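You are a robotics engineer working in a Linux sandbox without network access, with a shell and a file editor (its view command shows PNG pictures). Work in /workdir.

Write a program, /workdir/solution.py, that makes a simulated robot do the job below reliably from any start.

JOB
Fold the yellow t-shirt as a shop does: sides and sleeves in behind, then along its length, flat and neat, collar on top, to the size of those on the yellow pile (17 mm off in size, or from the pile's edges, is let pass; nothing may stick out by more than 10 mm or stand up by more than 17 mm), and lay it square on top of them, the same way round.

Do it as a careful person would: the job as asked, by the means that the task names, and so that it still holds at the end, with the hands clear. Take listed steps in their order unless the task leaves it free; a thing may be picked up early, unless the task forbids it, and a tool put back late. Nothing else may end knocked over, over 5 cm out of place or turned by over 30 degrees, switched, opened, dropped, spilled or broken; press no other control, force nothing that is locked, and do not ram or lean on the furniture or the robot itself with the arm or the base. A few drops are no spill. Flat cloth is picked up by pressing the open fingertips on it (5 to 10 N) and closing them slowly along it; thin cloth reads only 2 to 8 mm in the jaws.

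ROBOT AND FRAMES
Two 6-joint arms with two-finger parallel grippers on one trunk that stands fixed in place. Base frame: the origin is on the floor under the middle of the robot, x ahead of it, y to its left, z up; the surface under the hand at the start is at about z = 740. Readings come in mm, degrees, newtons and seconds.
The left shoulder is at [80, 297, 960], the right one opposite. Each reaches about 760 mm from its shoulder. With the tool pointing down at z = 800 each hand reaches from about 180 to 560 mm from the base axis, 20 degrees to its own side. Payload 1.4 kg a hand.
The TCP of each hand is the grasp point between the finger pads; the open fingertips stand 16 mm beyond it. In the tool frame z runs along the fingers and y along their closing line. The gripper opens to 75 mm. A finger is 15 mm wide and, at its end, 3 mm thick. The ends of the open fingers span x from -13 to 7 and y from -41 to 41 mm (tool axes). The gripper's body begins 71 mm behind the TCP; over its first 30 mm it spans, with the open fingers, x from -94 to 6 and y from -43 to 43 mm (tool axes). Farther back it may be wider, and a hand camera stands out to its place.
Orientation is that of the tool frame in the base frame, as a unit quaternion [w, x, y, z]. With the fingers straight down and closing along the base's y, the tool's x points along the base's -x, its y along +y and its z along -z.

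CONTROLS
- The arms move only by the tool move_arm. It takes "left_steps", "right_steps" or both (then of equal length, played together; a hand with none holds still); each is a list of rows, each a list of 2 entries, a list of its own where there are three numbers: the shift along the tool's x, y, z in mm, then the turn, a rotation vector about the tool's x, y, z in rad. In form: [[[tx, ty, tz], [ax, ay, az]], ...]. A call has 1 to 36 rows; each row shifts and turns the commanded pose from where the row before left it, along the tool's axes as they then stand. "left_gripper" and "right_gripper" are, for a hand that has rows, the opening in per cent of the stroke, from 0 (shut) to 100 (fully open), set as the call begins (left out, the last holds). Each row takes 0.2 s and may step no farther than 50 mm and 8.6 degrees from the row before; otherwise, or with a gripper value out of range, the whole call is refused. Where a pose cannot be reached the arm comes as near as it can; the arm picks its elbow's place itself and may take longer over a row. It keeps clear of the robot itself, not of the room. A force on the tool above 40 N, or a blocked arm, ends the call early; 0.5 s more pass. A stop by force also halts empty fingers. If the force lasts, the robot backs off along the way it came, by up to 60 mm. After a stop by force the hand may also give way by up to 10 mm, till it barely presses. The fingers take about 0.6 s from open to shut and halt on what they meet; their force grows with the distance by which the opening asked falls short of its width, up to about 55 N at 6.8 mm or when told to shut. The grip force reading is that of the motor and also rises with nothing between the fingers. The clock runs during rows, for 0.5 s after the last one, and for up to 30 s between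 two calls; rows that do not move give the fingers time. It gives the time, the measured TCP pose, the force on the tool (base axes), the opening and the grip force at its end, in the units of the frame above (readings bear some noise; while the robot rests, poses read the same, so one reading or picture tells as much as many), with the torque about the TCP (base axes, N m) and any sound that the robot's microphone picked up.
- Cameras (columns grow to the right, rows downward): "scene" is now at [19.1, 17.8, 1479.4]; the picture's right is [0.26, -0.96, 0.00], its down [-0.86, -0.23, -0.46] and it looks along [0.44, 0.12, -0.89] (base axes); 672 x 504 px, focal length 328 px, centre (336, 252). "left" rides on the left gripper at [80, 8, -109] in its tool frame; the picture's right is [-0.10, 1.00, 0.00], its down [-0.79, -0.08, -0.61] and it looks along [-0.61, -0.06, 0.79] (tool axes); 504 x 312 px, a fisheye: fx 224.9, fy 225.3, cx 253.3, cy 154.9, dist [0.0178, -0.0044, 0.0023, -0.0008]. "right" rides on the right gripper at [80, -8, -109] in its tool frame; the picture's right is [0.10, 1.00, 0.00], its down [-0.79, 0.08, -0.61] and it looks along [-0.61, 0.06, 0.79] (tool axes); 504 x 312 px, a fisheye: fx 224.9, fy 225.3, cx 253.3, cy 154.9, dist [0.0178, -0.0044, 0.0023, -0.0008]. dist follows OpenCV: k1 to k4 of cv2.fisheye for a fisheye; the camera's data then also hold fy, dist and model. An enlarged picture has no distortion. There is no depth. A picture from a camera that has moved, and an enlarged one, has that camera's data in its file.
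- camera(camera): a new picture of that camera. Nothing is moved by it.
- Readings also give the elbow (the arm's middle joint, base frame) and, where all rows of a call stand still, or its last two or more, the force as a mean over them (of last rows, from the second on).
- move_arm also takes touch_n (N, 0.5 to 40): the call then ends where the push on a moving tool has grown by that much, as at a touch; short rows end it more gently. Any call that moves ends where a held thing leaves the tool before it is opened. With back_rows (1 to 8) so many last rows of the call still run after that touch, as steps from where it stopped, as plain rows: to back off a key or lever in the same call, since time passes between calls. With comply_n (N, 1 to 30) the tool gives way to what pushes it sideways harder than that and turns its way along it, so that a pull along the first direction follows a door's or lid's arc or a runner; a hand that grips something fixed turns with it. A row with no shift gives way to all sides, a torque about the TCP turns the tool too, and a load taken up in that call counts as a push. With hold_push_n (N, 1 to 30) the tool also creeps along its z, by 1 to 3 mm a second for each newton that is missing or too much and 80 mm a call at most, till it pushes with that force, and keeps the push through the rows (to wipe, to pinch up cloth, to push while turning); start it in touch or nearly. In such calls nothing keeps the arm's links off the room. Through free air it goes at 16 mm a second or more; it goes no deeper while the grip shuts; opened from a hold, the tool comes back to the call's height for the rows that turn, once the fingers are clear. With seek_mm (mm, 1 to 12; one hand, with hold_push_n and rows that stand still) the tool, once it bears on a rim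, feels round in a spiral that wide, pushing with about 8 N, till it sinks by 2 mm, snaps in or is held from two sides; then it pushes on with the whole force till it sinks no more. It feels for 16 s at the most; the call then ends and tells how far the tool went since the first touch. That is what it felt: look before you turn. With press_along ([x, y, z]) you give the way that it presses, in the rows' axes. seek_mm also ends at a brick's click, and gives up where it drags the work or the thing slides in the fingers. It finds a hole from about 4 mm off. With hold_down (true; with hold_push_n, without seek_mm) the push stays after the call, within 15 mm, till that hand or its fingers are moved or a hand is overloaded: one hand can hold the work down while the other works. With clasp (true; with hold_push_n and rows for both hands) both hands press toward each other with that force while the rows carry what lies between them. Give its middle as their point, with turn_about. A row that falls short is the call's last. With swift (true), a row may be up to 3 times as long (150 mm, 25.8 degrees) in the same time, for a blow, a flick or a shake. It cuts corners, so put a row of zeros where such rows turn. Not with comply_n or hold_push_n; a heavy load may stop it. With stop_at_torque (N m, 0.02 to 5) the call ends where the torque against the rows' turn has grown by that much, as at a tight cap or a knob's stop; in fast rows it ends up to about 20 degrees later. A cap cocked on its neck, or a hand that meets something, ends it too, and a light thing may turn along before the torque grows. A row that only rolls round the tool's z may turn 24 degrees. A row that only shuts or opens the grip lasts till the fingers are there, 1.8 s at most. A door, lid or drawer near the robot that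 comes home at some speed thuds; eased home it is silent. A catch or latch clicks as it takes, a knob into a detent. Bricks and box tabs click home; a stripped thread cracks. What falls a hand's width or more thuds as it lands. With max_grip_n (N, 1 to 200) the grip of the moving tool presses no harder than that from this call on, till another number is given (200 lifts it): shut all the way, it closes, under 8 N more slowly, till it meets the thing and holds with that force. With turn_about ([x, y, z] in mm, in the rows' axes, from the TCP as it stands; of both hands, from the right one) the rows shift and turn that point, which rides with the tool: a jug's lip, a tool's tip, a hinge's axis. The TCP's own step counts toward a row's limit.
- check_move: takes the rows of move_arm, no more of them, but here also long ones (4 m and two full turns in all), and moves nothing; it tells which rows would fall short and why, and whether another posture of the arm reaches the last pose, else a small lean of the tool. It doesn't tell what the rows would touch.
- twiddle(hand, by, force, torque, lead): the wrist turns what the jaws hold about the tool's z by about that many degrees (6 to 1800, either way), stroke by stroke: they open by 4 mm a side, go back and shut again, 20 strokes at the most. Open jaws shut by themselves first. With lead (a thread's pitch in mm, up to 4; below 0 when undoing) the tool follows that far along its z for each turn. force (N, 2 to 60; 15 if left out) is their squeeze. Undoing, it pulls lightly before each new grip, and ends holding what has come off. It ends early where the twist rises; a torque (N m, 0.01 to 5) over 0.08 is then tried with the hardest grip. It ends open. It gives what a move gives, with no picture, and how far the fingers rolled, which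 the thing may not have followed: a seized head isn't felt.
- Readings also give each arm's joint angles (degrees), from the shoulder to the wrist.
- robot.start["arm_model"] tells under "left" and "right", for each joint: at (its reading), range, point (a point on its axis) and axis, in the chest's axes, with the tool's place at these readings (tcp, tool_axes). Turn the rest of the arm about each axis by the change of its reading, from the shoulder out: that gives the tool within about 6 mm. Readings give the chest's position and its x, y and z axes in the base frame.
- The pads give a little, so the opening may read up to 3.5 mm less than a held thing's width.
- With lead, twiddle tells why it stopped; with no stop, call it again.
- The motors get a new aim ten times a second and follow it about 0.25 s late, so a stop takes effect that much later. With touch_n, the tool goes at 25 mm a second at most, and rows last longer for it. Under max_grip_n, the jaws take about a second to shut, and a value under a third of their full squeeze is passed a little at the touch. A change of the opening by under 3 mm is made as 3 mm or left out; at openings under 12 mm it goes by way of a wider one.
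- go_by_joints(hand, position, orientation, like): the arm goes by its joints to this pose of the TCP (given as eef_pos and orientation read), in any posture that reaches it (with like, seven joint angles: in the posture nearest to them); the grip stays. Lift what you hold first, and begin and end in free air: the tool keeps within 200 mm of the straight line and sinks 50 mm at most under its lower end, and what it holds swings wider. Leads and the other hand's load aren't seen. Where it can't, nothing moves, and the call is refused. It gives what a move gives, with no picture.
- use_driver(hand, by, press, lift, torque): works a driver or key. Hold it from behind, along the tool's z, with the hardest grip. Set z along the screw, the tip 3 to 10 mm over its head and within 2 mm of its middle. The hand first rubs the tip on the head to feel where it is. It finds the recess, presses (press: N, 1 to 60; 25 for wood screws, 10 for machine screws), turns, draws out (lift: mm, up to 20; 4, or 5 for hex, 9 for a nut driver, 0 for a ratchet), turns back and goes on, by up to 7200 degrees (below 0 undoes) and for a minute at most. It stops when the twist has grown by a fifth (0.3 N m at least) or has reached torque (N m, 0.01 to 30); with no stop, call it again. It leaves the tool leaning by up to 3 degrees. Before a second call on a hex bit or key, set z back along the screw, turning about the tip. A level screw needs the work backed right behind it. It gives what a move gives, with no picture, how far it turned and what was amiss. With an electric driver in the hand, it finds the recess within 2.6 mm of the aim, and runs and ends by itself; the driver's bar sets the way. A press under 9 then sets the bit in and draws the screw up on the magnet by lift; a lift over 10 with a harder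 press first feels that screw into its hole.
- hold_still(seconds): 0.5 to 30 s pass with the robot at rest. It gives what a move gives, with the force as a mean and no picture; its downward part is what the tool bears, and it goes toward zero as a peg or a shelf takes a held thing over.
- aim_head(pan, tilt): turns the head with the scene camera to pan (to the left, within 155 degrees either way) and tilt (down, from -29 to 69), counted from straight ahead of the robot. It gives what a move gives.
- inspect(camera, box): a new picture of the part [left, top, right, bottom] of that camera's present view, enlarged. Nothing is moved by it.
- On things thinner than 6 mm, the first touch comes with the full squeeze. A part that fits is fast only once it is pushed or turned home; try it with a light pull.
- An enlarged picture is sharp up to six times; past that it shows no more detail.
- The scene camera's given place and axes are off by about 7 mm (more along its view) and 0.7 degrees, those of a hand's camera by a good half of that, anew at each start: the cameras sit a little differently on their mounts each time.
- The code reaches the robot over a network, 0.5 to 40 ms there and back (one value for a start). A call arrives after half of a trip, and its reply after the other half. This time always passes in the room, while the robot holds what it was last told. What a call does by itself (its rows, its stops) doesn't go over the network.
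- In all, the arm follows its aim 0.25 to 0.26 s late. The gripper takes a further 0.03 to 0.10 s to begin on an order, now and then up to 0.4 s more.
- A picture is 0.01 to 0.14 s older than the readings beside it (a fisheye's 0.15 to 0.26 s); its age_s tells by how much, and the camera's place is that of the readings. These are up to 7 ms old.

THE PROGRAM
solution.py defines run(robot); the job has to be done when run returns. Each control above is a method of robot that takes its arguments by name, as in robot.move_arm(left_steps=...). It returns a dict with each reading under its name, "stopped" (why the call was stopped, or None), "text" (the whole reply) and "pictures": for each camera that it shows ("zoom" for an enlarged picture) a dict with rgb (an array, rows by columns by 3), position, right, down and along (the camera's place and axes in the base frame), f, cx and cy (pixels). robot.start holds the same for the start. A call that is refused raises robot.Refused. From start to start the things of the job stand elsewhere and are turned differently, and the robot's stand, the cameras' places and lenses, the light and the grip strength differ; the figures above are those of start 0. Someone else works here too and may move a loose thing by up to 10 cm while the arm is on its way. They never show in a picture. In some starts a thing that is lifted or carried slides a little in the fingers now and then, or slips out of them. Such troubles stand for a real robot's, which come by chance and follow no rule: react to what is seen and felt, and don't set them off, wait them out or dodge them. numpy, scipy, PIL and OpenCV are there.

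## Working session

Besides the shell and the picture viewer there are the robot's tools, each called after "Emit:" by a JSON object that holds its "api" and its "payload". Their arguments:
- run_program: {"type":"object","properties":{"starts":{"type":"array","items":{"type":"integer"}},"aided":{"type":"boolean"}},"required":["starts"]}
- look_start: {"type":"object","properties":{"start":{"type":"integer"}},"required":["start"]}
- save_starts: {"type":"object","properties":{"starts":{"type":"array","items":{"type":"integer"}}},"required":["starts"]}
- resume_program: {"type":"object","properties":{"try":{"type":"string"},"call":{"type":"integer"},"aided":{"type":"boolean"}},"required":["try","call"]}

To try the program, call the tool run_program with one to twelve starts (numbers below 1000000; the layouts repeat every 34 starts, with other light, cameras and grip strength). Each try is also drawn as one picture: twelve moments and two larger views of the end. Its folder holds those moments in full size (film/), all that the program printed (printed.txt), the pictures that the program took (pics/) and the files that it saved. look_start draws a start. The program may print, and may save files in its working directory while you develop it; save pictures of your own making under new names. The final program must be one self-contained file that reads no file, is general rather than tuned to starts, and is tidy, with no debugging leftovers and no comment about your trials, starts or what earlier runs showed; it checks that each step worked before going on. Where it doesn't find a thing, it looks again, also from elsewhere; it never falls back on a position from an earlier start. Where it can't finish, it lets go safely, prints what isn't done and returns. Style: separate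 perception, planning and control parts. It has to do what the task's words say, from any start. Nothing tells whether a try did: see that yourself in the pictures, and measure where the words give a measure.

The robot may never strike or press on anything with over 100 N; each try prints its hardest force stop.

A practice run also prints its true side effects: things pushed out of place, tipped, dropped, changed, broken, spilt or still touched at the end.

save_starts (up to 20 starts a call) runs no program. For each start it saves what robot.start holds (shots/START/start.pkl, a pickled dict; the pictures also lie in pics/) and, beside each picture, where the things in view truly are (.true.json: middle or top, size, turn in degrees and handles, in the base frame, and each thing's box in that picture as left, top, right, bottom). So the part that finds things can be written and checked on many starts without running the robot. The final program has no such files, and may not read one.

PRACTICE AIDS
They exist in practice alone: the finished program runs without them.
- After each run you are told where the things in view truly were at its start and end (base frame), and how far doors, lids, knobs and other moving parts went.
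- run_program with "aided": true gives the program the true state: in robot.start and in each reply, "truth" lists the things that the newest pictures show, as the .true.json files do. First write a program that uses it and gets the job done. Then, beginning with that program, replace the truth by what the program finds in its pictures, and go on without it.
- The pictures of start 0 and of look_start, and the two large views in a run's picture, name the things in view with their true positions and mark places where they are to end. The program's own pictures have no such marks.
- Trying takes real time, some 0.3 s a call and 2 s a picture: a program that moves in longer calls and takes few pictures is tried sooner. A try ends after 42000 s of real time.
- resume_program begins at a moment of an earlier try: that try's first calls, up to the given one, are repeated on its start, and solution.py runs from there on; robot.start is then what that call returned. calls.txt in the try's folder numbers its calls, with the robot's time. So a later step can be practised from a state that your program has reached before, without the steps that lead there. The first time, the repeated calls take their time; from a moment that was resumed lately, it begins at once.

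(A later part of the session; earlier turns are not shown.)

```bash
cd /workdir/dev; cat f4.py
```

```text
# ---------------------------------------------------------------- control

FRICTION = np.radians([0.33, 1.0, 1.15, 1.85, 1.2, 1.5])     # how far each joint trails its command
STIFFNESS = np.array([80, 80, 80, 10, 10, 10.0])              # N m for each radian that a joint is held back
FINGER_POINT = np.array([5.5, 2.5, 16.0])                     # a shut finger's point as the hand's camera sees it
ROW_MM, ROW_RAD, CALL_ROWS, STROKE = 48.0, np.radians(8.3), 13, 75.0


class Arm:
    """One arm: what it was told, what it reads, and what pictures and touches say about its true place."""

    def __init__(self, start, hand):
        self.hand, self.chain = hand, Chain(start, hand)
        # The errors of the joints (6), of the base's place (2), and of the camera's place (3) and turn (3).
        self.errors, self.seen_at = np.zeros(14), None
        self.doubt = np.diag(np.r_[np.radians([0.9, 1.5, 1.5, 2.2, 1.6, 2.3]), 6, 6, 4, 4, 5, [0.006] * 3] ** 2)
        self.read(start)
        self.goal = Goal(np.zeros(3), 0.0)
        self.halted()

    def read(self, reply):
        self.reading = {"position": reply[self.hand + "_eef_pos"], "orientation": reply[self.hand + "_orientation"],
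                        "like": reply[self.hand + "_joint angles"]}
        self.joints = np.radians(self.reading["like"])[Chain.JOINTS]
        self.push = reply[self.hand + "_contact_force"][2]
        self.opening = reply[self.hand + "_opening"]

    def halted(self):
        """The measured pose has become the commanded one."""
        self.command = np.array(self.reading["position"]), quaternion_matrix(self.reading["orientation"])
        self.lead, self.goal = np.zeros(6), self.stance

    @property
    def q(self):
        """The joints as they truly stand."""
        return self.joints + self.errors[:6]

    @property
    def tip(self):
        return self.chain.tip(self.q)

    @property
    def stance(self):
        return self.chain.goal(self.q, self.goal)

    def is_near(self, q):
        turn = Rot.from_matrix(self.chain.forward(q)[1].T @ self.chain.forward(self.q)[1]).magnitude()
        return np.linalg.norm(self.chain.tip(q) - self.tip) < 18 and turn < np.radians(8)

    def friction(self, q):
        """The friction grows at shoulder and elbow with the reach."""
        beyond = max(np.linalg.norm(self.chain.tip(q)[:2] - self.chain.base) - 200, 0)
        return FRICTION * (1 + beyond * np.array([0, 0.0027, 0.0004, 0, 0, 0]))

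    def bend(self, q, load):
        """How far the command must lie beyond this posture for the fingertips to press down with the load."""
        tcp, tool, points, axes = self.chain.forward(q)
        return cross(axes, tcp + tool @ TIP - points) @ UP * -load / 1000 / STIFFNESS

    def commands(self, postures, load):
        """The joint angles to command so that the joints, for all their friction, pass through these postures."""
        now, lead, commands = self.q, self.lead, []
        for q in postures:
            way, band = q - now, self.friction(q)
            moves = np.abs(way) > np.radians(0.13)
            keeps = (lead * way > 0) & (np.abs(np.abs(lead) / band - 1.1) < 0.5) & (len(postures) <= 4)
            lead = np.where(moves & ~keeps, np.sign(way) * band, lead)
            now = np.where(moves, q, now)
            commands.append(now - self.errors[:6] + lead + self.bend(now, load))
        return commands

    def arrived(self, command, joints, load):
        """A call has ended with this commanded pose, made from these joint angles."""
        band = 1.6 * self.friction(self.q)
        self.command, self.lead = command, np.clip(joints - self.joints - self.bend(self.q, load), -band, band)

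    def _true_pose(self, errors):
        return self.chain.forward(self.joints + errors[:6], np.r_[errors[6:8], 0])[:2]

    def true_camera(self, camera, errors=None):
        """The hand's camera where it truly is, if the arm has these errors."""
        errors = self.errors if errors is None else errors
        (read_tcp, read_tool), (tcp, tool) = self.chain.forward(self.joints)[:2], self._true_pose(errors)
        true = copy.copy(camera)
        true.position = tcp + tool @ (read_tool.T @ (camera.position - read_tcp) + errors[8:11])
        true.axes = tool @ Rot.from_rotvec(errors[11:]).as_matrix() @ read_tool.T @ camera.axes
        return true

    def believe(self, errors, doubt):
        self.errors, self.doubt = errors, (doubt + doubt.T) / 2
        self.chain.shift, self.chain.offsets = np.r_[errors[6:8], 0], errors[:6]

    def _slopes(self, measure):
        steps = np.diag(np.sqrt(np.diag(self.doubt)) * 0.01)
        return np.array([(measure(self.errors + step) - measure(self.errors)) / step.sum() for step in steps]).T

    def _learn(self, measure, seen, noise):
        """A Kalman step, unless what was seen is past belief."""
        slopes, news = self._slopes(measure), seen - measure(self.errors)
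        spread = slopes @ self.doubt @ slopes.T + noise ** 2 * np.eye(len(news))
        if news @ np.linalg.solve(spread, news) < 25:
            gain = self.doubt @ slopes.T @ np.linalg.inv(spread)
            self.believe(self.errors + gain @ news, self.doubt - gain @ slopes @ self.doubt)

    def learn_touch(self, z):
        """The fingertips rest on something at height z."""
        note(f"  {self.hand} touch: off {self.tip[2] - z:.1f}")
        self._learn(lambda errors: self.chain.tip(self.joints + errors[:6])[2:], z, 2.5)

    def learn_fingers(self, camera):
        """How the camera sits on its mount, from where it sees the points of the empty fingers."""
        for side in -1, 1:
            def pixel(errors):
                tcp, tool = self._true_pose(errors)
                point = (FINGER_POINT + (0, self.opening / 2, 0)) * (1, side, 1)
                return self.true_camera(camera, errors).project(tcp + tool @ point)

            seen = fingertip_pixel(camera, pixel(self.errors))
            if seen is not None:
                self._learn(pixel, seen, 1.5)

    def learn_place(self, camera, field, z):
        """Where the arm truly is, from cloth edges that the scene camera has mapped. False if they don't match."""
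        if self.seen_at is not None:
            moved = min(np.abs(self.joints - self.seen_at).max() / 0.4, 1.0)
            self.doubt = self.doubt + np.diag([np.radians(0.08 + 0.25 * moved) ** 2] * 6 + [0] * 8)
        pivot, true = self.tip, self.true_camera(camera)

        def move(errors):
            other = self.true_camera(camera, errors)
            turn = other.axes @ true.axes.T
            return np.r_[other.position - pivot - turn @ (true.position - pivot), Rot.from_matrix(turn).as_rotvec()]

        slopes = self._slopes(move)
        prior = slopes @ self.doubt @ slopes.T
        change, posterior, agree = register(true, field, z, prior, pivot)
        note(f"  {self.hand} sees: change {change[:3]} {np.degrees(change[3:])} share {agree.mean():.2f} n {agree.sum()} surprise {change @ np.linalg.solve(prior, change):.0f}")
        if agree.mean() < 0.15 or agree.sum() < 80 or change @ np.linalg.solve(prior, change) > 70:
            return False
        gain = self.doubt @ slopes.T @ np.linalg.inv(prior)
        self.believe(self.errors + gain @ change, self.doubt - gain @ (prior - posterior) @ gain.T)
        self.seen_at = self.joints
        return True


class Motion:
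    """Moves both arms together. Openings (mm) and loads (N) are given as {hand: value}."""

    def __init__(self, robot):
        self.robot = robot
        self.arms = {hand: Arm(robot.start, hand) for hand in HANDS}
        self.chains = {hand: arm.chain for hand, arm in self.arms.items()}

    def _read(self, reply):
        for arm in self.arms.values():
            arm.read(reply)
        probe(self, t=reply["t"])

    def settle(self, hands):
        """Command the measured pose, so that it is known again what the arms are told."""
        for hand in hands:
            reading = {name: [float(x) for x in value] for name, value in self.arms[hand].reading.items()}
            try:
                self._read(self.robot.go_by_joints(hand=hand, **reading))
            except self.robot.Refused as refusal:
                note(f"  settle refused {refusal}")
                self._read(self.robot.hold_still(seconds=0.5))
            self.arms[hand].halted()

    def _call(self, rows, openings=None, **options):
        """One call with these rows for each hand. False if it was stopped or fell short."""
        options.update({hand + "_steps": steps for hand, steps in rows.items()})
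        options.update({hand + "_gripper": 100 * openings[hand] / STROKE for hand in rows if openings})
        try:
            reply = self.robot.move_arm(**options)
        except self.robot.Refused as refusal:
            self._read(self.robot.hold_still(seconds=0.5))
            self.settle(rows)
            raise Setback(f"a move was refused ({refusal})") from refusal
        self._read(reply)
        if reply["stopped"]:
            note(f"  STOP {reply['stopped']}")
            for arm in self.arms.values():
                arm.halted()
        elif any("hand out of reach" in name for name in reply):
            note(f"  SHORT {[(k[:5], v) for k, v in reply.items() if 'out of reach' in k]}")
            self.settle(rows)
        else:
            return True
        return False

    def _rows(self, commands):
        """Rows of {hand: (step, pose after it, joint angles aimed at)} that pass through the commands."""
        rows, last = [], {hand: self.arms[hand].command for hand in commands}
        for aims in zip(*commands.values()):
            steps = {}
            for hand, joints in zip(commands, aims):
                (place, tool), (tcp, axes) = last[hand], self.chains[hand].forward(joints)[:2]
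                steps[hand] = tcp - place, Rot.from_matrix(tool.T @ axes).as_rotvec(), joints
            parts = 1 + int(max(max(np.linalg.norm(shift) / ROW_MM, np.linalg.norm(turn) / ROW_RAD)
                                for shift, turn, _ in steps.values()))
            for _ in range(parts):
                rows.append({})
                for hand, (shift, turn, joints) in steps.items():
                    place, tool = last[hand]
                    last[hand] = place + shift / parts, tool @ Rot.from_rotvec(turn / parts).as_matrix()
                    rows[-1][hand] = [(tool.T @ shift / parts).tolist(), (turn / parts).tolist()], last[hand], joints
        return rows

    def follow(self, postures, openings=None, rest=0, loads=None):
        """Play lists of true postures, and then rest for so many rows. False if that ended early."""
        loads = loads or dict.fromkeys(postures, 0.0)
        rows = self._rows({hand: self.arms[hand].commands(way + way[-1:] * rest, loads[hand])
                           for hand, way in postures.items()})
        calls = -(-len(rows) // CALL_ROWS)
        for i in range(calls):
            part = rows[i * len(rows) // calls:(i + 1) * len(rows) // calls]
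            if not self._call({hand: [row[hand][0] for row in part] for hand in postures}, openings):
                return False
            for hand in postures:
                self.arms[hand].arrived(*part[-1][hand][1:], loads[hand])
        return True

    def _arrive(self, postures, openings, rest):
        """Follow the postures through free air. False if the arms haven't come to the last ones."""
        if not self.follow(postures, openings, rest):
            return False
        astray = [hand for hand, way in postures.items() if not self.arms[hand].is_near(way[-1])]
        if astray: note(f"  ASTRAY {[(h, self.arms[h].tip - self.chains[h].tip(postures[h][-1])) for h in astray]}")
        self.settle(astray)
        return not astray

    def _goal_rows(self, route, step):
        rows, starts = [], {hand: self.arms[hand].goal for hand in route[0]}
        for ends in route:
            count = max(starts[hand].rows_to(ends[hand], step) for hand in ends)
            rows += [{hand: starts[hand].toward(ends[hand], i / count) for hand in ends} for i in range(1, count + 1)]
            starts = ends
        return rows

    def _postures(self, rows, caution=0):
        postures, now = {hand: [] for hand in rows[0]}, {hand: arm.q for hand, arm in self.arms.items()}
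        for row in rows:
            now = solve_both(self.chains, row, now, True, caution)
            for hand in row:
                postures[hand].append(now[hand])
        return postures

    def _aim_at(self, goals):
        for hand, goal in goals.items():
            self.arms[hand].goal = goal

    def nearest(self, rows):
        """Which of the {hand: goal} the fingertips are nearest to."""
        return np.argmin([sum(np.linalg.norm(goal.tip - self.arms[hand].tip) for hand, goal in row.items()) for row in rows])

    def glide(self, route, step, openings=None, check=lambda: None):
        """Move the fingertips through a list of {hand: goal} in straight lines, at `step` mm a row."""
        rows = self._goal_rows(route, step)
        for caution in range(3):
            arrived = self._arrive(self._postures(rows, caution), openings, 0)
            check()
            if arrived:
                break
            rows = rows[self.nearest(rows):]
        if max(np.linalg.norm(goal.tip - self.arms[hand].tip) for hand, goal in route[-1].items()) > 35:
            raise Setback("an arm didn't get where it should")
        self._aim_at(route[-1])

    def feel(self, goals, step, **options):
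        """A straight move that is meant to end in touch, and so may end early."""
        self.follow(self._postures(self._goal_rows([goals], step)), **options)
        self._aim_at(goals)

    def _swing(self, ends, clear=850.0):
        """Postures that lead by the joints to these, with the fingertips kept high on the way."""
        count, postures = 2, {}
        for hand, end in ends.items():
            poses = [self.chains[hand].forward(q)[:2] for q in np.linspace(self.arms[hand].q, end, 9)]
            for (a, a_axes), (b, b_axes) in zip(poses, poses[1:]):
                rows = max(np.linalg.norm(b - a) / 40, Rot.from_matrix(a_axes.T @ b_axes).magnitude() / 0.125)
                count = max(count, int(np.ceil(8 * rows)))
        for hand, end in ends.items():
            arm, chain, postures[hand] = self.arms[hand], self.chains[hand], []
            for i, q in enumerate(np.linspace(arm.q, end, count + 1)[1:-1], 1):
                goal = chain.goal(q, Goal(arm.tip, 0.0, slack=0.3))
                height = min(clear, arm.tip[2] + 25 * i, chain.tip(end)[2] + 25 * (count - i))
                postures[hand].append(chain.solve(goal.but(UP * max(height - goal.tip[2], 0)), q)[0])
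            postures[hand].append(end)
        return postures

    def gap(self, postures):
        return ball_gaps(*(arm.chain.balls(postures.get(hand, arm.q)) for hand, arm in self.arms.items())).min()

    def _safest_order(self, ends):
        """Both arms together, or one after the other where that keeps them farther apart."""
        def merit(order):
            postures, least = {}, 40.0
            for hands in order:
                for share in np.linspace(0.1, 1, 10):
                    postures.update({hand: (1 - share) * self.arms[hand].q + share * ends[hand] for hand in hands})
                    least = min(least, self.gap(postures))
            return least - 5 * len(order)

        in_turn = [[(hand,), (OTHER[hand],)] for hand in ends if OTHER[hand] in ends]
        return max([[tuple(ends)]] + in_turn, key=merit)

    def travel(self, goals, openings=None, rest=0):
        """Take the empty hands to the goals."""
        for caution in range(3):
            ends = solve_both(self.chains, goals, {hand: arm.q for hand, arm in self.arms.items() if hand not in goals},
                              caution=caution)
            order = self._safest_order({hand: ends[hand] for hand in goals})
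            if all(self._arrive(self._swing({hand: ends[hand] for hand in hands}), openings, rest * (hands is order[-1]))
                   for hands in order):
                return self._aim_at(goals)
        raise Setback("an arm didn't get where it should")

    def bear(self, loads):
        """Press straight down, from where the fingertips rest."""
        for hand, load in loads.items():
            arm = self.arms[hand]
            arm.lead = np.clip(arm.bend(arm.q, load), -arm.friction(arm.q) / 2, arm.friction(arm.q) / 2)
        self.follow({hand: [self.arms[hand].q] for hand in loads}, loads=loads)

    def grip(self, openings, **options):
        """Set the jaws and leave the arms as they are."""
        self._call({hand: [[[0, 0, 0], [0, 0, 0]]] for hand in openings}, openings, **options)


class Hands:
    """Takes cloth up, carries it and lets go of it."""

    LOAD, SQUEEZE = 7.0, 40.0

    def __init__(self, robot):
        self.robot, self.motion = robot, Motion(robot)
        self.arms, self.chains = self.motion.arms, self.motion.chains
        self.way = []      # the goals passed since the cloth was taken up

    def park(self):
        self.motion.travel(PARK)
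        self.motion.settle(HANDS)

    def picture(self, hand):
        return Camera(self.robot.camera(camera=hand)["pictures"][hand])

    def hover(self, pinches):
        self.motion.travel({hand: pinch.goal.but(UP * (70 + 10 * pinch.thick)) for hand, pinch in pinches.items()},
                           {hand: pinch.opening for hand, pinch in pinches.items()}, rest=2)

    def find_bearings(self, hand, field, z):
        """Match what the hand sees with the distance field of the cloth's edge; if need be from higher up.

        Gives the last picture. An arm that finds no match goes by what it has seen elsewhere.
        """
        arm = self.arms[hand]
        for attempt in range(3):
            if attempt:
                self.motion.travel({hand: arm.goal.but(UP * 45, slack=0.5)}, rest=2)
            camera = self.picture(hand)
            arm.learn_fingers(camera)
            if arm.learn_place(camera, field, z):
                break
        if arm.seen_at is None:
            raise Setback("a hand doesn't see the cloth where it should be")
        return arm.true_camera(camera)

    def _press(self, pinches, load):
        """Lower the open fingertips till they touch, and press."""
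        goals = {hand: pinch.goal for hand, pinch in pinches.items()}
        for depth in 2, 7, 12, 17:
            self.motion.feel({hand: goal.but(-UP * depth) for hand, goal in goals.items()}, 9.5)
            goals = {hand: goal for hand, goal in goals.items()
                     if self.arms[hand].push < 5 and self.arms[hand].tip[2] < goal.tip[2] - depth + 5}
            if not goals:
                break
        self.motion.bear(dict.fromkeys(pinches, load))
        weak = [hand for hand in pinches if self.arms[hand].push < 0.8 * self.LOAD]
        if weak:
            self.motion.bear(dict.fromkeys(weak, load))
        state(self.motion, f"press {depth} {weak}", pinches)
        for hand, pinch in pinches.items():
            arm, goal = self.arms[hand], pinch.goal
            if not pinch.thick and abs(arm.tip[2] - goal.tip[2]) < 14:
                arm.learn_touch(max(goal.tip[2] + 1, TABLE_Z + (arm.opening / 2 + 3) * abs(direction(goal.tilt)[1])))
            arm.goal = replace(goal, tip=arm.tip) if pinch.scoop is None else arm.stance

    def _close(self, pinches):
        shut, scoops = dict.fromkeys(pinches, 0.0), [np.linalg.norm(0 if p.scoop is None else p.scoop) for p in pinches.values()]
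        if not any(scoops):
            return self.motion.grip(shut, max_grip_n=self.SQUEEZE)
        rows = 3 + any(pinch.thick for pinch in pinches.values())
        self.motion.feel({hand: self.arms[hand].goal.but(pinch.scoop) for hand, pinch in pinches.items()}, max(scoops) / rows,
                         openings=shut, rest=7 - rows, loads=dict.fromkeys(pinches, self.LOAD))

    def pinch(self, pinches):
        """Take the cloth up from over the goals, trying again where a hand misses it. Gives {hand: hold}."""
        holds = {}
        for attempt in range(3):
            self.motion.glide([{hand: pinch.goal.but(UP * (26 + 10 * pinch.thick)) for hand, pinch in pinches.items()}], 15,
                              {hand: pinch.opening for hand, pinch in pinches.items()})
            self._press(pinches, self.LOAD + 2 * attempt)
            peek(self, pinches)
            self._close(pinches)
            peek(self, pinches)
            note("  landed " + str({h: ((self.arms[h].tip - p.goal.tip).round(1), self.arms[h].opening, self.arms[h].push) for h, p in pinches.items()}))
            holds.update({hand: Hold(pinch, self.arms[hand].stance) for hand, pinch in pinches.items()
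                          if pinch.least < self.arms[hand].opening < THICKEST})
            pinches = {hand: pinch.again() for hand, pinch in pinches.items() if hand not in holds}
            if not pinches:
                self.way = [{hand: self.arms[hand].goal for hand in holds}]
                return holds
            note("  MISSED " + str(list(pinches)))
            self.motion.grip(dict.fromkeys(pinches, 26.0))
            self.motion.glide([{hand: pinch.goal.but(UP * 48 + 6 * np.array(pinch.deeper) * pinch.thick)
                                for hand, pinch in pinches.items()}], 20)
        raise Setback("the cloth can't be taken up")

    def _check_hold(self):
        if any(self.arms[hand].opening < THINNEST for hand in self.way[0]):
            raise Setback("the cloth has slipped out of the fingers")

    def carry(self, route, step):
        self.way += route
        self.motion.glide(route, step, check=self._check_hold)

    def release(self, away, openings=None):
        """Open the jaws, and leave by a list of {hand: shift from here}."""
        state(self.motion, "laid", away[0])
        self.way = []
        self.motion.grip(openings or dict.fromkeys(away[0], 40.0))
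        self.motion.glide([{hand: self.arms[hand].goal.but(shift, slack=0.5) for hand, shift in row.items()} for row in away], 19)

    def put_back(self):
        """Let go of whatever is held: what hangs from two hands is first taken back the way it came."""
        way, self.way = self.way, []
        held = [hand for hand, arm in self.arms.items() if arm.opening < THICKEST]
        if way and len(way[0]) > 1 and max(arm.tip[2] for arm in self.arms.values()) > TABLE_Z + 70:
            back = way[self.motion.nearest(way)::-1]
            self.motion.glide(back[:-1] + [{hand: goal.but(UP * 15) for hand, goal in way[0].items()}], 25)
        if held:
            self.release([dict.fromkeys(held, UP * 70)])


class Overlook:
    """Looks down on the pile with the right hand's camera, always from one place, so that its errors cancel."""

    def __init__(self, hands, mapped, packet):
        """`mapped` is the pile's frame as the scene camera has it."""
        self.hands, self.arm, self.mapped = hands, hands.arms["right"], mapped
        self.goal = plan_overlook(mapped, self.arm.chain)
        self._go()
        camera = hands.find_bearings("right", GRID.distance(GRID.fill(mapped.put(PILE_OUTLINE))), PILE_RIM_Z)
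        self.goal, self.bearings = self.arm.goal, (self.arm.errors, self.arm.doubt)
        view = View(camera, PILE_RIM_Z)
        self.bare = GRID.distance(view.cloth & GRID.fill(mapped.put(rectangle(-25, 255, 120))))
        self.pile = find_pile(view, packet.frame.put(PACKET.outline)) or mapped
        shot("bare", camera, mapped=mapped, pile=self.pile, packet=packet)

    def _go(self):
        self.hands.motion.travel({"right": self.goal}, {"right": STROKE}, rest=2)

    def recall(self):
        """Go by the errors that the arm has over the pile."""
        self.arm.believe(*self.bearings)

    def find(self, packet, guess):
        """The frame of the folded shirt on the pile, or None."""
        self.recall()
        self._go()
        camera = self.arm.true_camera(self.hands.picture("right"))
        found = packet.find_on_pile(camera, self.bare, guess)
        shot("survey", camera, guess=guess, found=found, pile=self.pile, packet=packet)
        return found
```

```bash
cd /workdir/dev; cat f5.py; cat dbg2.py; cat d3.py; cat mkf.sh
```

```text
# ---------------------------------------------------------------- the job

class Job:
    """Does one step after the other, and looks after each what has become of the shirt."""

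    SQUARE, PASSABLE, SIZE_SLACK = 11.0, 15.0, 17.0      # how far off is left alone, let pass, and allowed in size

    def __init__(self, robot):
        self.eyes, self.hands = Eyes(robot), Hands(robot)
        self.right = self.hands.arms["right"]
        self.undone = "the shirt isn't folded"

    def do(self):
        self.hands.park()
        packet = self.fold(self.eyes.search([(OPEN, range(-180, 180, 4))]))
        if max(abs(packet.length - FOLDED_LENGTH), abs(packet.width - FOLDED_WIDTH)) > self.SIZE_SLACK:
            print(f"The folded shirt measures {packet.length:.0f} by {packet.width:.0f} mm, which isn't the pile's size.")
        self.undone = "the shirt is folded, but isn't on the pile"
        on_pile = self.bring_to_pile(packet)
        self.undone = "the shirt is folded and on the pile, but not square on it"
        self.square_up(*on_pile)
        self.hands.park()

    def recover(self, setback):
        print(f"Looking again: {setback}.")
        self.hands.put_back()
        self.hands.park()

    def attempt(self, shirt, plan, step):
        """Take the shirt up and do the step. Gives the shirt as it is seen afterwards."""
        places = [(plan.stage, plan.end), (shirt.stage, shirt.frame)]
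        try:
            step(shirt, plan, self.take(shirt, plan))
            self.hands.park()
            places[0] = plan.stage, plan.end
        except Setback as setback:
            self.recover(setback)
            places.reverse()
        return self.eyes.find(places)

    def take(self, shirt, plan):
        self.hands.hover(plan.pinches)
        self.eyes.check_unmoved(shirt.view)
        for hand in plan.pinches:
            self.hands.find_bearings(hand, shirt.field, shirt.stage.z)
        return self.hands.pinch(plan.pinches)

    def fold(self, shirt):
        for _ in range(9):
            if shirt.stage is STRIP:
                shirt = self.attempt(shirt, LengthFold(shirt), self.fold_length)
            elif shirt.stage is FLAPPED:
                shirt = self.attempt(shirt, SideFold(shirt), self.fold_side)
            elif Turn.is_needed(shirt):
                shirt = self.attempt(shirt, Turn(shirt, self.eyes.pile, self.hands.chains), self.turn)
            else:
                shirt = self.attempt(shirt, Flip(shirt), self.flip)
            if shirt.stage is PACKET:
                return shirt
        raise Setback(f"it is still {shirt.stage.name} after several tries")

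    def turn(self, _, plan, holds):
        self.hands.carry(plan.route(holds), 25)
        self.hands.release(plan.away)

    def flip(self, _, plan, holds):
        self.hands.carry(plan.rise(holds), 35)
        self.hands.carry(plan.descent(holds), 25)
        self.hands.release(plan.away)

    def fold_side(self, shirt, plan, holds):
        self.hands.carry(plan.route(holds, self.eyes.glimpse(shirt.stage, shirt.frame)), 22)
        self.hands.release(plan.away, plan.RELEASE)

    def fold_length(self, strip, plan, holds):
        route, hem = plan.draw(holds)
        self.hands.carry(route, 22)
        hem = self.eyes.follow(strip, lambda u, v: u < 105, hem, 45, 21) or hem
        self.hands.carry(plan.lay(hem), 22)
        self.hands.release(plan.away, dict.fromkeys(HANDS, plan.RELEASE))

    def slide(self, _, plan, holds):
        self.hands.carry(plan.route(holds["right"]), 30)
        self.hands.release(plan.away, {"right": plan.RELEASE})

    def tow(self, packet, plan, holds):
        route, legs = plan.begin(holds["right"])
        self.hands.carry(route, 25)
        shirt = plan.start
        for until in legs:
            route, shirt = plan.leg(self.right.tip[:2], shirt, until)
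            self.hands.carry(route, 30)
            state(self.hands.motion, f"left {until}", ["right"])
            if until in plan.LOOKS:
                shirt = self.eyes.follow(packet, plan.corner.near_tail, shirt, 30, 14) or shirt
        printed = self.look_for_print(packet, plan.end, 45)
        self.hands.carry(plan.finish(self.right.tip[:2], printed), 10)
        self.hands.release(plan.away, {"right": plan.RELEASE})

    def look_for_print(self, packet, guess, reach):
        around = guess.put(rectangle(-30 - reach, 255 + reach, 155 + reach))
        return packet.find_print(self.eyes.close_up(around, PILE_TOP_Z + PRINT_HEIGHT), guess, reach)

    def bring_to_pile(self, packet):
        """Gives the folded shirt as it was last measured, the overlook, and about where the shirt now lies."""
        overlook = None
        for attempt in range(6):
            if not self.eyes.measure_pile(packet):
                continue
            if overlook is None or misfit(*offset(self.eyes.pile, overlook.mapped)).max() > 14:
                overlook = Overlook(self.hands, self.eyes.pile, packet)
            plan = plan_approach(packet, place_on(overlook.mapped, packet), self.right.chain.base, 3 + 6 * attempt)
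            note(f"PLAN {type(plan).__name__} {getattr(plan, 'probe', '')} to {plan.end.put(FOLDED_MIDDLE)} {plan.end.angle:.0f}")
            if isinstance(plan, Slide):
                packet = self.attempt(packet, plan, self.slide)
                continue
            try:
                self.eyes.check_unmoved(self.eyes.pile_view)
                holds = self.take(packet, plan)
                overlook.recall()
                self.tow(packet, plan, holds)
                return packet, overlook, plan.end
            except Setback as setback:
                lying = plan.lying(self.right.tip[:2]) if plan.hold else packet.frame
                self.recover(setback)
            if gap_between(lying, plan.end) < -25:
                return packet, overlook, lying
            packet = self.eyes.find([(PACKET, lying)])
        raise Setback("it can't be brought there")

    def locate(self, packet, overlook, guess):
        """The frame of the shirt on the pile: from the overlook, or else with the scene camera's help."""
        found = overlook.find(packet, guess)
        if found is None:
            self.hands.park()
            printed = self.look_for_print(packet, guess, 100)
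            found = printed and (overlook.find(packet, printed) or printed)
        if found is None:
            raise Setback("it can't be made out there")
        note(f"SURVEY {offset(found, place_on(overlook.pile, packet))} misfit {misfit(*offset(found, place_on(overlook.pile, packet)))}")
        return found

    def nudge(self, packet, start, place):
        """Pull the shirt on the pile toward its place. Gives the frame in which it is then expected."""
        if misfit(*offset(start, place)).max() < 60:
            plan, step = plan_nudge(packet, start, place), self.slide
        else:
            on_pile = (np.abs(offset(start.moved((-62, -94)), place)[0]) < (115, 95)).all()
            plan, step = Tow(packet, start, place, FOLD_CORNER, self.right.chain.base, on_pile), self.tow
        note(f"NUDGE side {plan.side} at {start.local(plan.pinches['right'].goal.tip[:2])} by {offset(plan.end, start)}")
        try:
            self.hands.hover(plan.pinches)
            step(packet, plan, self.hands.pinch(plan.pinches))
        except Setback as setback:
            self.recover(setback)
            return start
        return plan.end

    def square_up(self, packet, overlook, guess):
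        place = place_on(overlook.pile, packet)
        found = self.locate(packet, overlook, guess)
        for _ in range(3):
            if misfit(*offset(found, place)).max() > self.SQUARE:
                found = self.locate(packet, overlook, self.nudge(packet, found, place))
        off = misfit(*offset(found, place)).max()
        if off > self.PASSABLE:
            raise Setback(f"an edge lies {off:.0f} mm off")


def run(robot):
    job = Job(robot)
    try:
        job.do()
    except (Setback, robot.Refused) as setback:
        print(f"Not done: {job.undone} ({setback}).")
        for step in job.hands.put_back, job.hands.put_back, job.hands.park:
            with contextlib.suppress(Setback, robot.Refused):
                step()


import os, time, pickle, json
_T0 = time.time()
START = int(os.getcwd().split("start")[-1].split("_")[0]) if "start" in os.path.basename(os.getcwd()) else 0
VAR = START // 34
np.set_printoptions(precision=1, suppress=True, linewidth=170, legacy="1.25")
_count, _hard, _truth = {}, {}, {}
def _next(name):
    _count[name] = _count.get(name, 0) + 1
    return _count[name]
def note(text):
    with open("log.txt", "a") as f:
        if _hard: f.write("  hard " + " ".join(f"{h} {v[0]:.0f} at {v[1]} q {v[2]}" for h, v in _hard.items()) + "\n"); _hard.clear()
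        f.write(text + "\n")
def hard(cost, hand, goal, q):
    if cost > max(15, _hard.get(hand, (0,))[0]): _hard[hand] = cost, goal.tip.round(), np.degrees(q).round()
def probe(thing, **values): thing.probe = {k: np.round(v, 1) for k, v in values.items()}
def state(m, tag, hands=("left", "right")):
    s = f"[{tag}] t={m.probe['t']:.1f} real={time.time()-_T0:.0f} gap={m.gap({}):.0f}"
    for h in hands:
        a = m.arms[h]; g = a.stance
        s += f"\n    {h[0]} tip={a.tip.round(1)} e={(a.tip-a.goal.tip).round(1)} h/l/t={g.heading:.0f}/{g.lean:.0f}/{g.tilt:.0f} F={a.push} o={a.opening}"
    note(s)
def peek(hands, pinches):
    for h, p in pinches.items():
        if p.thick and not os.environ.get("FAKE"): hands.robot.inspect(camera=h, box=[132, 80, 372, 260])
def _top(camera, frame, polys, z, u, v):
    U, V = np.meshgrid(np.arange(u[1], u[0], -1.0), np.arange(v[1], v[0], -1.0), indexing="ij")
    im = cv2.remap(camera.rgb, camera.pixels(frame.at(U, V), z), None, cv2.INTER_LINEAR)
    for k, poly in enumerate(polys):
        l = frame.local(poly)
        for a, b in zip(l, np.roll(l, -1, 0)):
            for p in np.linspace(a, b, max(2, int(np.linalg.norm(a - b) / 6))): cv2.circle(im, (int(round(v[1] - p[1])), int(round(u[1] - p[0]))), 1, (255, 0, 0) if k == 1 and len(polys) == 2 else (0, 0, 255), -1)
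    return im
def keep(name, view, frame, polys=(), z=745, u=(-60, 500), v=(-280, 280)):
    name = {"folded on one side": "flap", "folded on both sides": "strip", "folded": "packet"}.get(name, name)
    cv2.imwrite(f"top_{name}{_next(name)}.png", _top(view.camera, frame, polys, z, u, v)[..., ::-1])
def shot(name, camera, **things):
    name += str(_next(name)); pile, packet = things["pile"], things["packet"]
    data = {k: v and (v.origin, v.angle) for k, v in things.items() if k != "packet"}
    data.update(camera=dict(camera.__dict__), truth=dict(_truth), packet=dict(camera=dict(packet.view.camera.__dict__), mask=np.packbits(packet.mask), frame=(packet.frame.origin, packet.frame.angle)))
    pickle.dump(data, open(name + ".pkl", "wb"))
    polys = [pile.put(PILE_OUTLINE)] + ([things["found"].put(packet.rim[::4, :2])] if things.get("found") else [])
    cv2.imwrite(f"top_{name}.png", _top(camera, pile, polys, PILE_RIM_Z if "bare" in name else PILE_TOP_Z + 12, (-60, 280), (-150, 150))[..., ::-1])
class Spy:
    def __init__(self, robot): self._robot, self.start, self.Refused = robot, robot.start, robot.Refused
    def __getattr__(self, name):
        call = getattr(self._robot, name)
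        if name not in ("inspect", "camera"): return call
        def spied(**k):
            r = call(**k)
            for t in r.get("truth", []):
                if "own_corners" in t:
                    if t != _truth.get("shirt") and (k["camera"] == "scene" or name == "camera"): note(f"  TRUTH top {t['top_z']} centre {t['centre']} corners {t['corners']} neck {t.get('neck')} own {t['own_corners']}".replace(".0", ""))
                    _truth["shirt"] = t
                elif "folded" in t["name"]:
                    key = "top" if t["centre"][2] > 762 else "bottom"; now = (t["centre"], t["yaw"] + 90, t["tilt"])
                    if now != _truth.get(key): note(f"  SLAB {key} {now}".replace(".0", ""))
                    _truth[key] = now
            return r
        return spied

EdgePull.ON_PILE = [(PILE_TOP_Z + 4, 54, 4, 22), (PILE_TOP_Z + 4, 40, 8, 15), (PILE_TOP_Z + 3, 54, 7, 22)][VAR % 3]
def square_up(self, packet, overlook, guess):
    place = place_on(overlook.pile, packet)
    note(f"VARIANT {EdgePull.ON_PILE} place {place.put(FOLDED_MIDDLE)} {place.angle:.1f} mapped {offset(overlook.mapped, overlook.pile)}")
    found = self.locate(packet, overlook, guess)
    if misfit(*offset(found, place)).max() < 11:
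        du, dv, a = [(0, 17, 0), (0, -17, 0), (14, 8, 0), (-14, -8, 0), (0, 8, 7), (0, -8, 7), (0, 8, -7), (0, -8, -7)][VAR % 8]
        note(f"FORCED {du, dv, a}")
        found = self.locate(packet, overlook, self.nudge(packet, found, found.moved((du, dv), a, FOLDED_MIDDLE)))
    for limit in 6, 8, 11:
        if misfit(*offset(found, place)).max() > limit:
            found = self.locate(packet, overlook, self.nudge(packet, found, place))
    self.hands.park()
    keep("end", View(self.eyes.close_up(place.put(rectangle(-60, 290, 170)), 800), 800), place, [], z=800, u=(-60, 290), v=(-160, 160))
Job.square_up = square_up
_run = run
def run(robot):
    _run(Spy(robot))
#!/bin/sh
# mkf.sh tail.py : development build;  mkf.sh : final build
cd /workdir/dev
if [ -n "$1" ]; then cat f1.py f2.py f3.py f4.py f5.py dbg2.py "$@" > ../solution.py
else cat f1.py f2.py f3.py f4.py f5.py | grep -vE '^\s*(if astray: )?(note|state|keep|peek|probe|hard|shot)\(' > ../solution.py; fi
python3 -m py_compile ../solution.py
```

```bash
cd /workdir/dev; cat f1.py | head -420
```

```text
"""Folds the yellow t-shirt as a shop does and lays it square on the pile.

The shirt is turned, laid on its face with one side folded in, folded on the other side and along its length, and then
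drawn onto the pile and squared up. Lengths are in mm and angles in degrees; joint angles and rotation vectors are in
radians. The parts of this file: geometry, perception, planning (arms, cloth), control, and the job itself.
"""
import contextlib
import copy
from dataclasses import astuple, dataclass, replace

import cv2
import numpy as np
from scipy import ndimage
from scipy.optimize import least_squares
from scipy.spatial import cKDTree
from scipy.spatial.transform import Rotation as Rot


class Setback(Exception):
    """A step has gone wrong; another look and another try may mend it."""


# ---------------------------------------------------------------- geometry

def wrap(degrees):
    return (degrees + 180) % 360 - 180


def direction(degrees):
    return np.array([np.cos(np.radians(degrees)), np.sin(np.radians(degrees))])


def bearing(way):
    return np.degrees(np.arctan2(way[..., 1], way[..., 0]))


def rotated(point, degrees):
    return point[0] * direction(degrees) + point[1] * direction(degrees + 90)


def rectangle(u0, u1, half_width):
    return np.array([(u0, half_width), (u0, -half_width), (u1, -half_width), (u1, half_width)], float)


def mirrored(half):
    """The whole outline from its left half, which ends on the middle line."""
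    return np.vstack([half, np.array(half[-2::-1]) * (1, -1)])


def along_outline(outline, spacing):
    return np.vstack([np.linspace(a, b, max(1, int(np.linalg.norm(b - a) / spacing)), endpoint=False)
                      for a, b in zip(outline, np.roll(outline, -1, 0))])


def signed_area(ring):
    return (ring[:, 0] * np.roll(ring[:, 1], -1) - ring[:, 1] * np.roll(ring[:, 0], -1)).sum() / 2


def outward_normals(ring, reach):
    tangent = np.roll(ring, -reach, 0) - np.roll(ring, reach, 0)
    tangent /= np.linalg.norm(tangent, axis=1, keepdims=True) + 1e-9
    return np.sign(signed_area(ring)) * tangent[:, ::-1] * (1, -1)


def line_fit(x, y):
    """Slope and offset of a line through the points, little swayed by bumps."""
    fit = np.polyfit(x, y, 1)
    for _ in range(5):
        fit = np.polyfit(x, y, 1, w=1 / np.hypot(1, (y - np.polyval(fit, x)) / 3))
    return fit


class Frame:
    """A shirt's place on the table: u runs toward the collar from the middle of the other end, v to the left."""

    def __init__(self, origin, angle):
        self.origin, self.angle = np.array(origin, float), float(angle)
        self.u, self.v = direction(angle), direction(angle + 90)

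    @classmethod
    def through(cls, point, xy, angle):
        """The frame at this angle whose point (u, v) lies at xy."""
        return cls(xy - rotated(point, angle), angle)

    def at(self, u, v):
        return self.origin + np.multiply.outer(u, self.u) + np.multiply.outer(v, self.v)

    def put(self, points):
        return self.at(*np.moveaxis(np.asarray(points, float), -1, 0))

    def local(self, xy):
        return (np.asarray(xy) - self.origin) @ np.array([self.u, self.v]).T

    def moved(self, shift, turn=0.0, about=(0, 0)):
        """The frame with its point `about` shifted along u and v, and turned about that point."""
        return Frame.through(about, self.put(np.add(about, shift)), self.angle + turn)


TABLE_Z = 740.0
PLATE = np.array([[-120.0, -415.0, 820.0], [163.0, 415.0, 882.0]])      # the box that carries the arms

OPEN_MIDDLE = (216.0, 0.0)
OPEN_OUTLINE = mirrored([(0, 164.5), (259, 165), (261, 169), (251, 195), (252, 204), (330, 256), (339, 255), (363, 216),
                         (388, 170), (406, 127), (430, 65), (442, 53), (433, 42), (428, 22), (427, 0)])
FIRST_FOLD = np.array([(0.0, 96.0), (418.0, 99.0)])        # its line, on the shirt lying face down
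FLAPPED_OUTLINE = np.vstack([FIRST_FOLD, OPEN_OUTLINE[OPEN_OUTLINE[:, 1] < 80]])

FOLDED_LENGTH, FOLDED_WIDTH = 229.0, 189.0
FOLDED_MIDDLE = (112.0, 0.0)
PILE_OUTLINE = mirrored([(1, 50), (9, 85), (25, 91), (200, 91), (204, 88), (213, 62), (221, 50), (214, 38), (210, 0)])
PILE_MIDDLE = (110.0, 0.0)
PILE_TOP_Z, PILE_RIM_Z = 782.0, 768.0       # where cloth comes to lie on the pile, and where its outline is widest
PRINT_HEIGHT = 22.0                         # of the folded shirt's print over what the shirt lies on


# ---------------------------------------------------------------- perception

class Camera:
    """A picture with its lens and its pose in the base frame."""

    def __init__(self, picture):
        self.rgb = picture["rgb"]
        self.position = np.array(picture["position"], float)
        axes = np.array([picture["right"], picture["down"], picture["along"]], float).T
        self.axes = Rot.from_matrix(axes).as_matrix()
        self.focal = np.array([picture["f"], picture.get("fy", picture["f"])], float)
        self.centre = np.array([picture["cx"], picture["cy"]], float) - 0.5
        self.dist = np.array(picture["dist"]) if picture.get("model") == "fisheye" else None

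    def moved(self, change, pivot):
        """The camera shifted by change[:3] and turned by the rotation vector change[3:] about the pivot."""
        other, turn = copy.copy(self), Rot.from_rotvec(change[3:]).as_matrix()
        other.position = pivot + turn @ (self.position - pivot) + change[:3]
        other.axes = turn @ self.axes
        return other

    def _bend(self, angle):
        return 1 + sum(k * angle ** (2 * i + 2) for i, k in enumerate(self.dist))

    def project(self, points):
        local = (np.asarray(points, float) - self.position) @ self.axes
        if self.dist is None:
            return self.centre + self.focal * local[..., :2] / local[..., 2:]
        radius = np.linalg.norm(local[..., :2], axis=-1, keepdims=True) + 1e-9
        angle = np.arctan2(radius, local[..., 2:])
        return self.centre + self.focal * local[..., :2] / radius * angle * self._bend(angle)

    def pixels(self, xy, z):
        return self.project(np.concatenate([xy, np.full_like(xy[..., :1], z)], -1)).astype(np.float32)

    def local_rays(self, pixels):
        flat = (np.asarray(pixels, float) - self.centre) / self.focal
        if self.dist is None:
            rays = np.concatenate([flat, np.ones_like(flat[..., :1])], -1)
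            return rays / np.linalg.norm(rays, axis=-1, keepdims=True)
        angle = radius = np.linalg.norm(flat, axis=-1, keepdims=True) + 1e-9
        for _ in range(5):
            angle = radius / self._bend(angle)
        return np.concatenate([flat / radius * np.sin(angle), np.cos(angle)], -1)

    def hit(self, local_rays, z):
        """Where rays meet the level plane at height z."""
        rays = local_rays @ self.axes.T
        return self.position[:2] + rays[:, :2] * ((z - self.position[2]) / np.minimum(rays[:, 2], -0.02))[:, None]

    def seen_at(self, xy, z, plane):
        """Where points at height z appear in a view from above that is drawn for the height of the plane."""
        foot, height = self.position[:2], self.position[2]
        return foot + (xy - foot) * (height - plane) / (height - z)


class Grid:
    """The cells of a view from above: rows run against x, columns against y."""

    X, Y, CELL = (960, 60), (700, -760), 1.5

    def __init__(self):
        x, y = np.arange(*self.X, -self.CELL), np.arange(*self.Y, -self.CELL)
        self.xy = np.stack(np.meshgrid(x, y, indexing="ij"), -1)

    def index(self, xy):
        """(column, row) of base-frame points."""
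        return (self.xy[0, 0] - xy)[..., ::-1] / self.CELL

    def point(self, index):
        return self.xy[0, 0] - self.CELL * np.asarray(index, float)[..., ::-1]

    def fill(self, polygon):
        mask = np.zeros(self.xy.shape[:2], np.uint8)
        cv2.fillPoly(mask, [np.round(self.index(polygon) * 16).astype(np.int32)], 1, shift=4)
        return mask > 0

    def sample(self, image, xy):
        at = self.index(xy)
        return ndimage.map_coordinates(image, [at[..., 1], at[..., 0]], order=1, mode="nearest")

    def area(self, mask):
        return mask.sum() * self.CELL ** 2

    def contour(self, mask):
        contours, _ = cv2.findContours(mask.astype(np.uint8), cv2.RETR_EXTERNAL, cv2.CHAIN_APPROX_NONE)
        return self.point(max(contours, key=len)[:, 0])

    def distance(self, mask):
        """The signed distance to the edge of the mask, below zero inside."""
        mask = mask.astype(np.uint8)
        outside = cv2.distanceTransform(1 - mask, cv2.DIST_L2, cv2.DIST_MASK_PRECISE)
        inside = cv2.distanceTransform(mask, cv2.DIST_L2, cv2.DIST_MASK_PRECISE)
        return cv2.GaussianBlur((outside - inside + mask - 0.5) * self.CELL, (0, 0), 1.0)


GRID = Grid()


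def linear_light(rgb, blur):
    """The logarithm of each colour's light with the tone curve undone, so that sun and shade differ by a constant."""
    level = cv2.GaussianBlur(rgb.astype(np.float32), (0, 0), blur)
    return np.log((level + 6) / (268 - level))


def yellowness(rgb):
    light = linear_light(rgb, 0.8)
    return light[..., 1] - light[..., 2]


def brightness(rgb, blur=0.8):
    return cv2.GaussianBlur(rgb.max(2).astype(np.float32), (0, 0), blur)


def cloth_level(values):
    """The yellowness half way between the table's and the cloth's."""
    level = 0.8
    for _ in range(3):
        if min((values > level).sum(), (values < level).sum()) < 50:
            break
        level = (np.median(values[values > level]) + np.median(values[values < level])) / 2
    return float(np.clip(level, 0.55, 1.15))


def ink(rgb):
    """1 on the shirt's print, which is darker and less red than the cloth round it; 0 on cloth, table and robot."""
    light = linear_light(rgb, 1.0)
    red, yellow = light[..., 0] - light[..., 1], light[..., 1] - light[..., 2]
    cloth = (yellow > 0.8) & (light[..., 0] > -1.15)
    if not cloth.any():
        return np.zeros_like(red)
    pale = np.clip((np.median(red[cloth]) - red - 0.15) / 0.3, 0, 1)
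    coloured = np.clip((yellow - 0.2 * np.median(yellow[cloth])) / 0.1, 0, 1)
    return pale * coloured * (light[..., 1] < np.percentile(light[..., 1][cloth], 80))


def edge_rays(camera):
    """Rays (camera axes) down to the places where cloth meets table, leaving out the dark robot."""
    yellow, bright = yellowness(camera.rgb), brightness(camera.rgb)
    level = cloth_level(yellow[bright > 70])
    cloth = yellow > level
    if not (cloth & (bright > 70)).any():
        return np.zeros((0, 3))
    usable = ~ndimage.binary_dilation(bright < 0.5 * np.percentile(bright[cloth & (bright > 70)], 25), iterations=4)
    pixels = []
    for axis, (a, b) in enumerate(((np.s_[:, :-1], np.s_[:, 1:]), (np.s_[:-1], np.s_[1:]))):
        rows, columns = np.nonzero((cloth[a] != cloth[b]) & usable[a])
        found = np.c_[columns, rows].astype(float)
        first, second = yellow[a][rows, columns], yellow[b][rows, columns]
        found[:, axis] += (level - first) / (second - first)
        pixels.append(found)
    rays = camera.local_rays(np.vstack(pixels))
    return rays[rays @ camera.axes[2] < -0.15]


def register(camera, field, z, prior, pivot):
    """Move the camera till the cloth edges that it sees lie on those of the distance field.

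    Gives the move, its covariance, and which edge points then agree.
    """
    rays = edge_rays(camera)
    rays = rays[np.abs(GRID.sample(field, camera.hit(rays, z))) < 80]
    rays = rays[::max(1, len(rays) // 500)]
    change, belief = np.zeros(6), np.linalg.inv(prior)
    if len(rays) < 30:
        return change, prior, np.zeros(1, bool)

    def gaps(move):
        return GRID.sample(field, camera.moved(move, pivot).hit(rays, z))

    for width in (40, 30, 20, 14, 10, 7, 5, 4, 3, 2.5, 2, 2, 2):
        gap = gaps(change)
        slope = np.array([(gaps(change + step) - gap) / step.sum() for step in np.diag([0.3] * 3 + [0.001] * 3)]).T
        noise = np.maximum(np.linalg.norm(slope[:, 3:], axis=1) / camera.focal[0], 1.0)
        weight = 1 / (1 + (gap / noise / width) ** 2) ** 2 / (2 * noise * width) ** 2
        normal = slope.T @ (weight[:, None] * slope) + belief
        change = change - np.linalg.solve(normal, slope.T @ (weight * gap) + belief @ change)
    return change, np.linalg.inv(normal), np.abs(gap) < 2.5 * noise


def fingertip_pixel(camera, expected):
    """The point of the dark finger near the expected pixel, or None where it doesn't stand out."""
    left, top = np.round(expected).astype(int) - 24
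    window = brightness(camera.rgb, 0.7)[top:top + 60, left:left + 49]
    finger, ground = np.percentile(window[-15:], 10), np.percentile(window[:8], 10)
    labels, _ = ndimage.label(window < (finger + ground) / 2)
    if ground < 1.7 * finger + 10 or not labels[-1].any():
        return None
    rows, columns = np.nonzero(labels == np.bincount(labels[-1])[1:].argmax() + 1)
    point = rows <= rows.min() + 2
    if rows.min() < 3 or point.sum() > 24:
        return None
    return np.array([columns[point].mean() + left, rows.min() + top])


class View:
    """A picture (of the polygon) redrawn from above, as if all that it shows lay at height z."""

    def __init__(self, camera, z, polygon=None):
        self.camera, self.z, self.polygon, self.pixels = camera, z, polygon, camera.pixels(GRID.xy, z)
        self.seen = self.render(np.ones(camera.rgb.shape[:2], np.float32)) > 0.999
        yellow = self.render(yellowness(camera.rgb))
        colour = cv2.GaussianBlur(self.render(camera.rgb.astype(np.float32)), (0, 0), 2)
        lit = colour.max(2) > 45
        cloth = (yellow > cloth_level(yellow[lit])) & lit & (colour[..., 1] > 0.56 * colour[..., 0])
        self.cloth = ndimage.binary_fill_holes(ndimage.binary_opening(cloth, iterations=2))

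    def render(self, image):
        return cv2.remap(image, self.pixels, None, cv2.INTER_LINEAR)

    def patch(self, polygon, where=True):
        """The patch of cloth that covers most of the polygon; empty if there is none."""
        labels, _ = ndimage.label(self.cloth & where)
        counts = np.bincount(labels[GRID.fill(polygon)], minlength=2)[1:]
        return (labels == counts.argmax() + 1) & (counts.max() > 500)

    def shows_all_of(self, mask):
        return self.seen[ndimage.binary_dilation(mask, iterations=3)].all()


def match_outline(evidence, outline, angles):
    """The frame in which the outline holds most of the evidence and has least of it around."""
    step, size, middle = 4, 60, (outline[:, 0].max() / 2, 0)
    coarse = cv2.resize(evidence.astype(np.float32), None, fx=1 / step, fy=1 / step, interpolation=cv2.INTER_AREA)
    coarse = cv2.copyMakeBorder(coarse, size, size, size, size, cv2.BORDER_CONSTANT, value=-0.5)
    matches = []
    for angle in angles:
        shape = Frame((0, 0), angle).put(outline - middle)
        body = np.zeros((2 * size + 1, 2 * size + 1), np.uint8)
        cv2.fillPoly(body, [np.round(size - shape[:, ::-1] / (GRID.CELL * step)).astype(np.int32)], 1)
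        rim = cv2.dilate(body, np.ones((7, 7), np.uint8)) - body
        _, score, _, place = cv2.minMaxLoc(cv2.matchTemplate(coarse, body - rim.astype(np.float32), cv2.TM_CCORR))
        matches.append((score, angle, place))
    _, angle, place = max(matches)
    return Frame.through(middle, GRID.point((np.array(place) + 0.5) * step), angle)


def find_pile(view, shirt):
    """The frame of the pile's top shirt, or None. What lies in the polygon `shirt` is left out."""
    camera = view.camera
    plate = rectangle(*PLATE[:, 0], PLATE[1, 1])
    unknown = ndimage.binary_dilation(GRID.fill(camera.seen_at(shirt, TABLE_Z, view.z)), iterations=5)
    unknown |= GRID.fill(camera.seen_at(plate, PLATE[1, 2], view.z))
    rough = match_outline(np.where(unknown, -0.1, view.cloth - 0.5), PILE_OUTLINE, range(-90, 90, 4))
    field, points = GRID.distance(view.cloth & ~unknown), along_outline(PILE_OUTLINE, 4)
    rim = rough.put(points)
    facing = ((camera.position[:2] - rim) * outward_normals(rim, 3)).sum(1) > 0
    clear = GRID.sample(GRID.distance(unknown), rim) > 20
    if clear.mean() < 0.4:
        return None

    def gaps(x):
        """Sides that face the camera stand out from the table at their foot, and less exactly."""
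        edge = Frame(x[:2], x[2]).put(points)
        edge[facing] = camera.seen_at(edge[facing], TABLE_Z + 4, view.z)
        return (GRID.sample(field, edge) * np.where(facing, 0.3, 1.0))[clear]

    x = np.r_[rough.origin, rough.angle]
    for width in (12, 3):
        x = least_squares(gaps, x, loss="cauchy", f_scale=width, x_scale=[1, 1, 0.4]).x
    return Frame(x[:2], x[2]) if (np.abs(gaps(x)) < 6).mean() > 0.75 else None


class Shirt:
    """The shirt as it was seen at one stage of the folding."""

    def __init__(self, stage, view, mask):
        self.stage, self.view, self.mask, self.field = stage, view, mask, GRID.distance(mask)

    def _cells(self, frame, u, v):
        return GRID.sample(self.mask.astype(np.float32), frame.at(*np.meshgrid(u, v, indexing="ij"))) > 0.5

    def side_edge(self, frame, side, u_range):
        """u and v along the cloth's left (side 1) or right (side -1) edge."""
        u, v = np.arange(*u_range, dtype=float), np.arange(-300.0, 300.0)
        cells = self._cells(frame, u, v)
        return u[cells.any(1)], side * np.where(cells[cells.any(1)], side * v, -np.inf).max(1)

    def end_edge(self, frame, end, v_range):
        """v and u along the cloth's collar end (end 1) or other end (end -1)."""
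        u, v = np.arange(-60.0, 520.0), np.arange(*v_range, dtype=float)
        cells = self._cells(frame, u, v).T
        return v[cells.any(1)], end * np.where(cells[cells.any(1)], end * u, -np.inf).max(1)


class SpreadShirt(Shirt):
    """A shirt lying wide. Its outline is bent smoothly onto the cloth's edge, to tell where each point has got to."""

    KNOTS = np.array([(u, v) for u in (0, 110, 220, 330, 440) for v in (-260, -130, 0, 130, 260)], float)
    FREEDOM = np.r_[40, 25, 25, [9] * len(KNOTS)]

    def __init__(self, stage, view, mask, guess):
        super().__init__(stage, view, mask)
        self.guess, self.weights = guess, np.zeros((len(self.FREEDOM), 2))
        points, edge = along_outline(stage.outline, 5), guess.local(GRID.contour(mask))
        edge, edge_normals, basis = edge[::3], outward_normals(edge, 4)[::3], self._basis(points)
        for width in (30, 30, 20, 20, 14, 10, 10, 7, 7, 5, 5, 4, 4):
            bent = points + basis @ self.weights
            normals = outward_normals(bent, 1)
            ours, theirs = np.c_[bent, width * normals], np.c_[edge, width * edge_normals]
            i = np.r_[np.arange(len(bent)), cKDTree(ours).query(theirs)[1]]
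            j = np.r_[cKDTree(theirs).query(ours)[1], np.arange(len(edge))]
            gaps = np.linalg.norm(edge[j] - bent[i], axis=1)
            trust = 1 / (1 + (gaps / width) ** 2) / width
            ways = np.vstack([normals[i], 0.15 * normals[i, ::-1] * (1, -1)]) * np.tile(trust, 2)[:, None]
```

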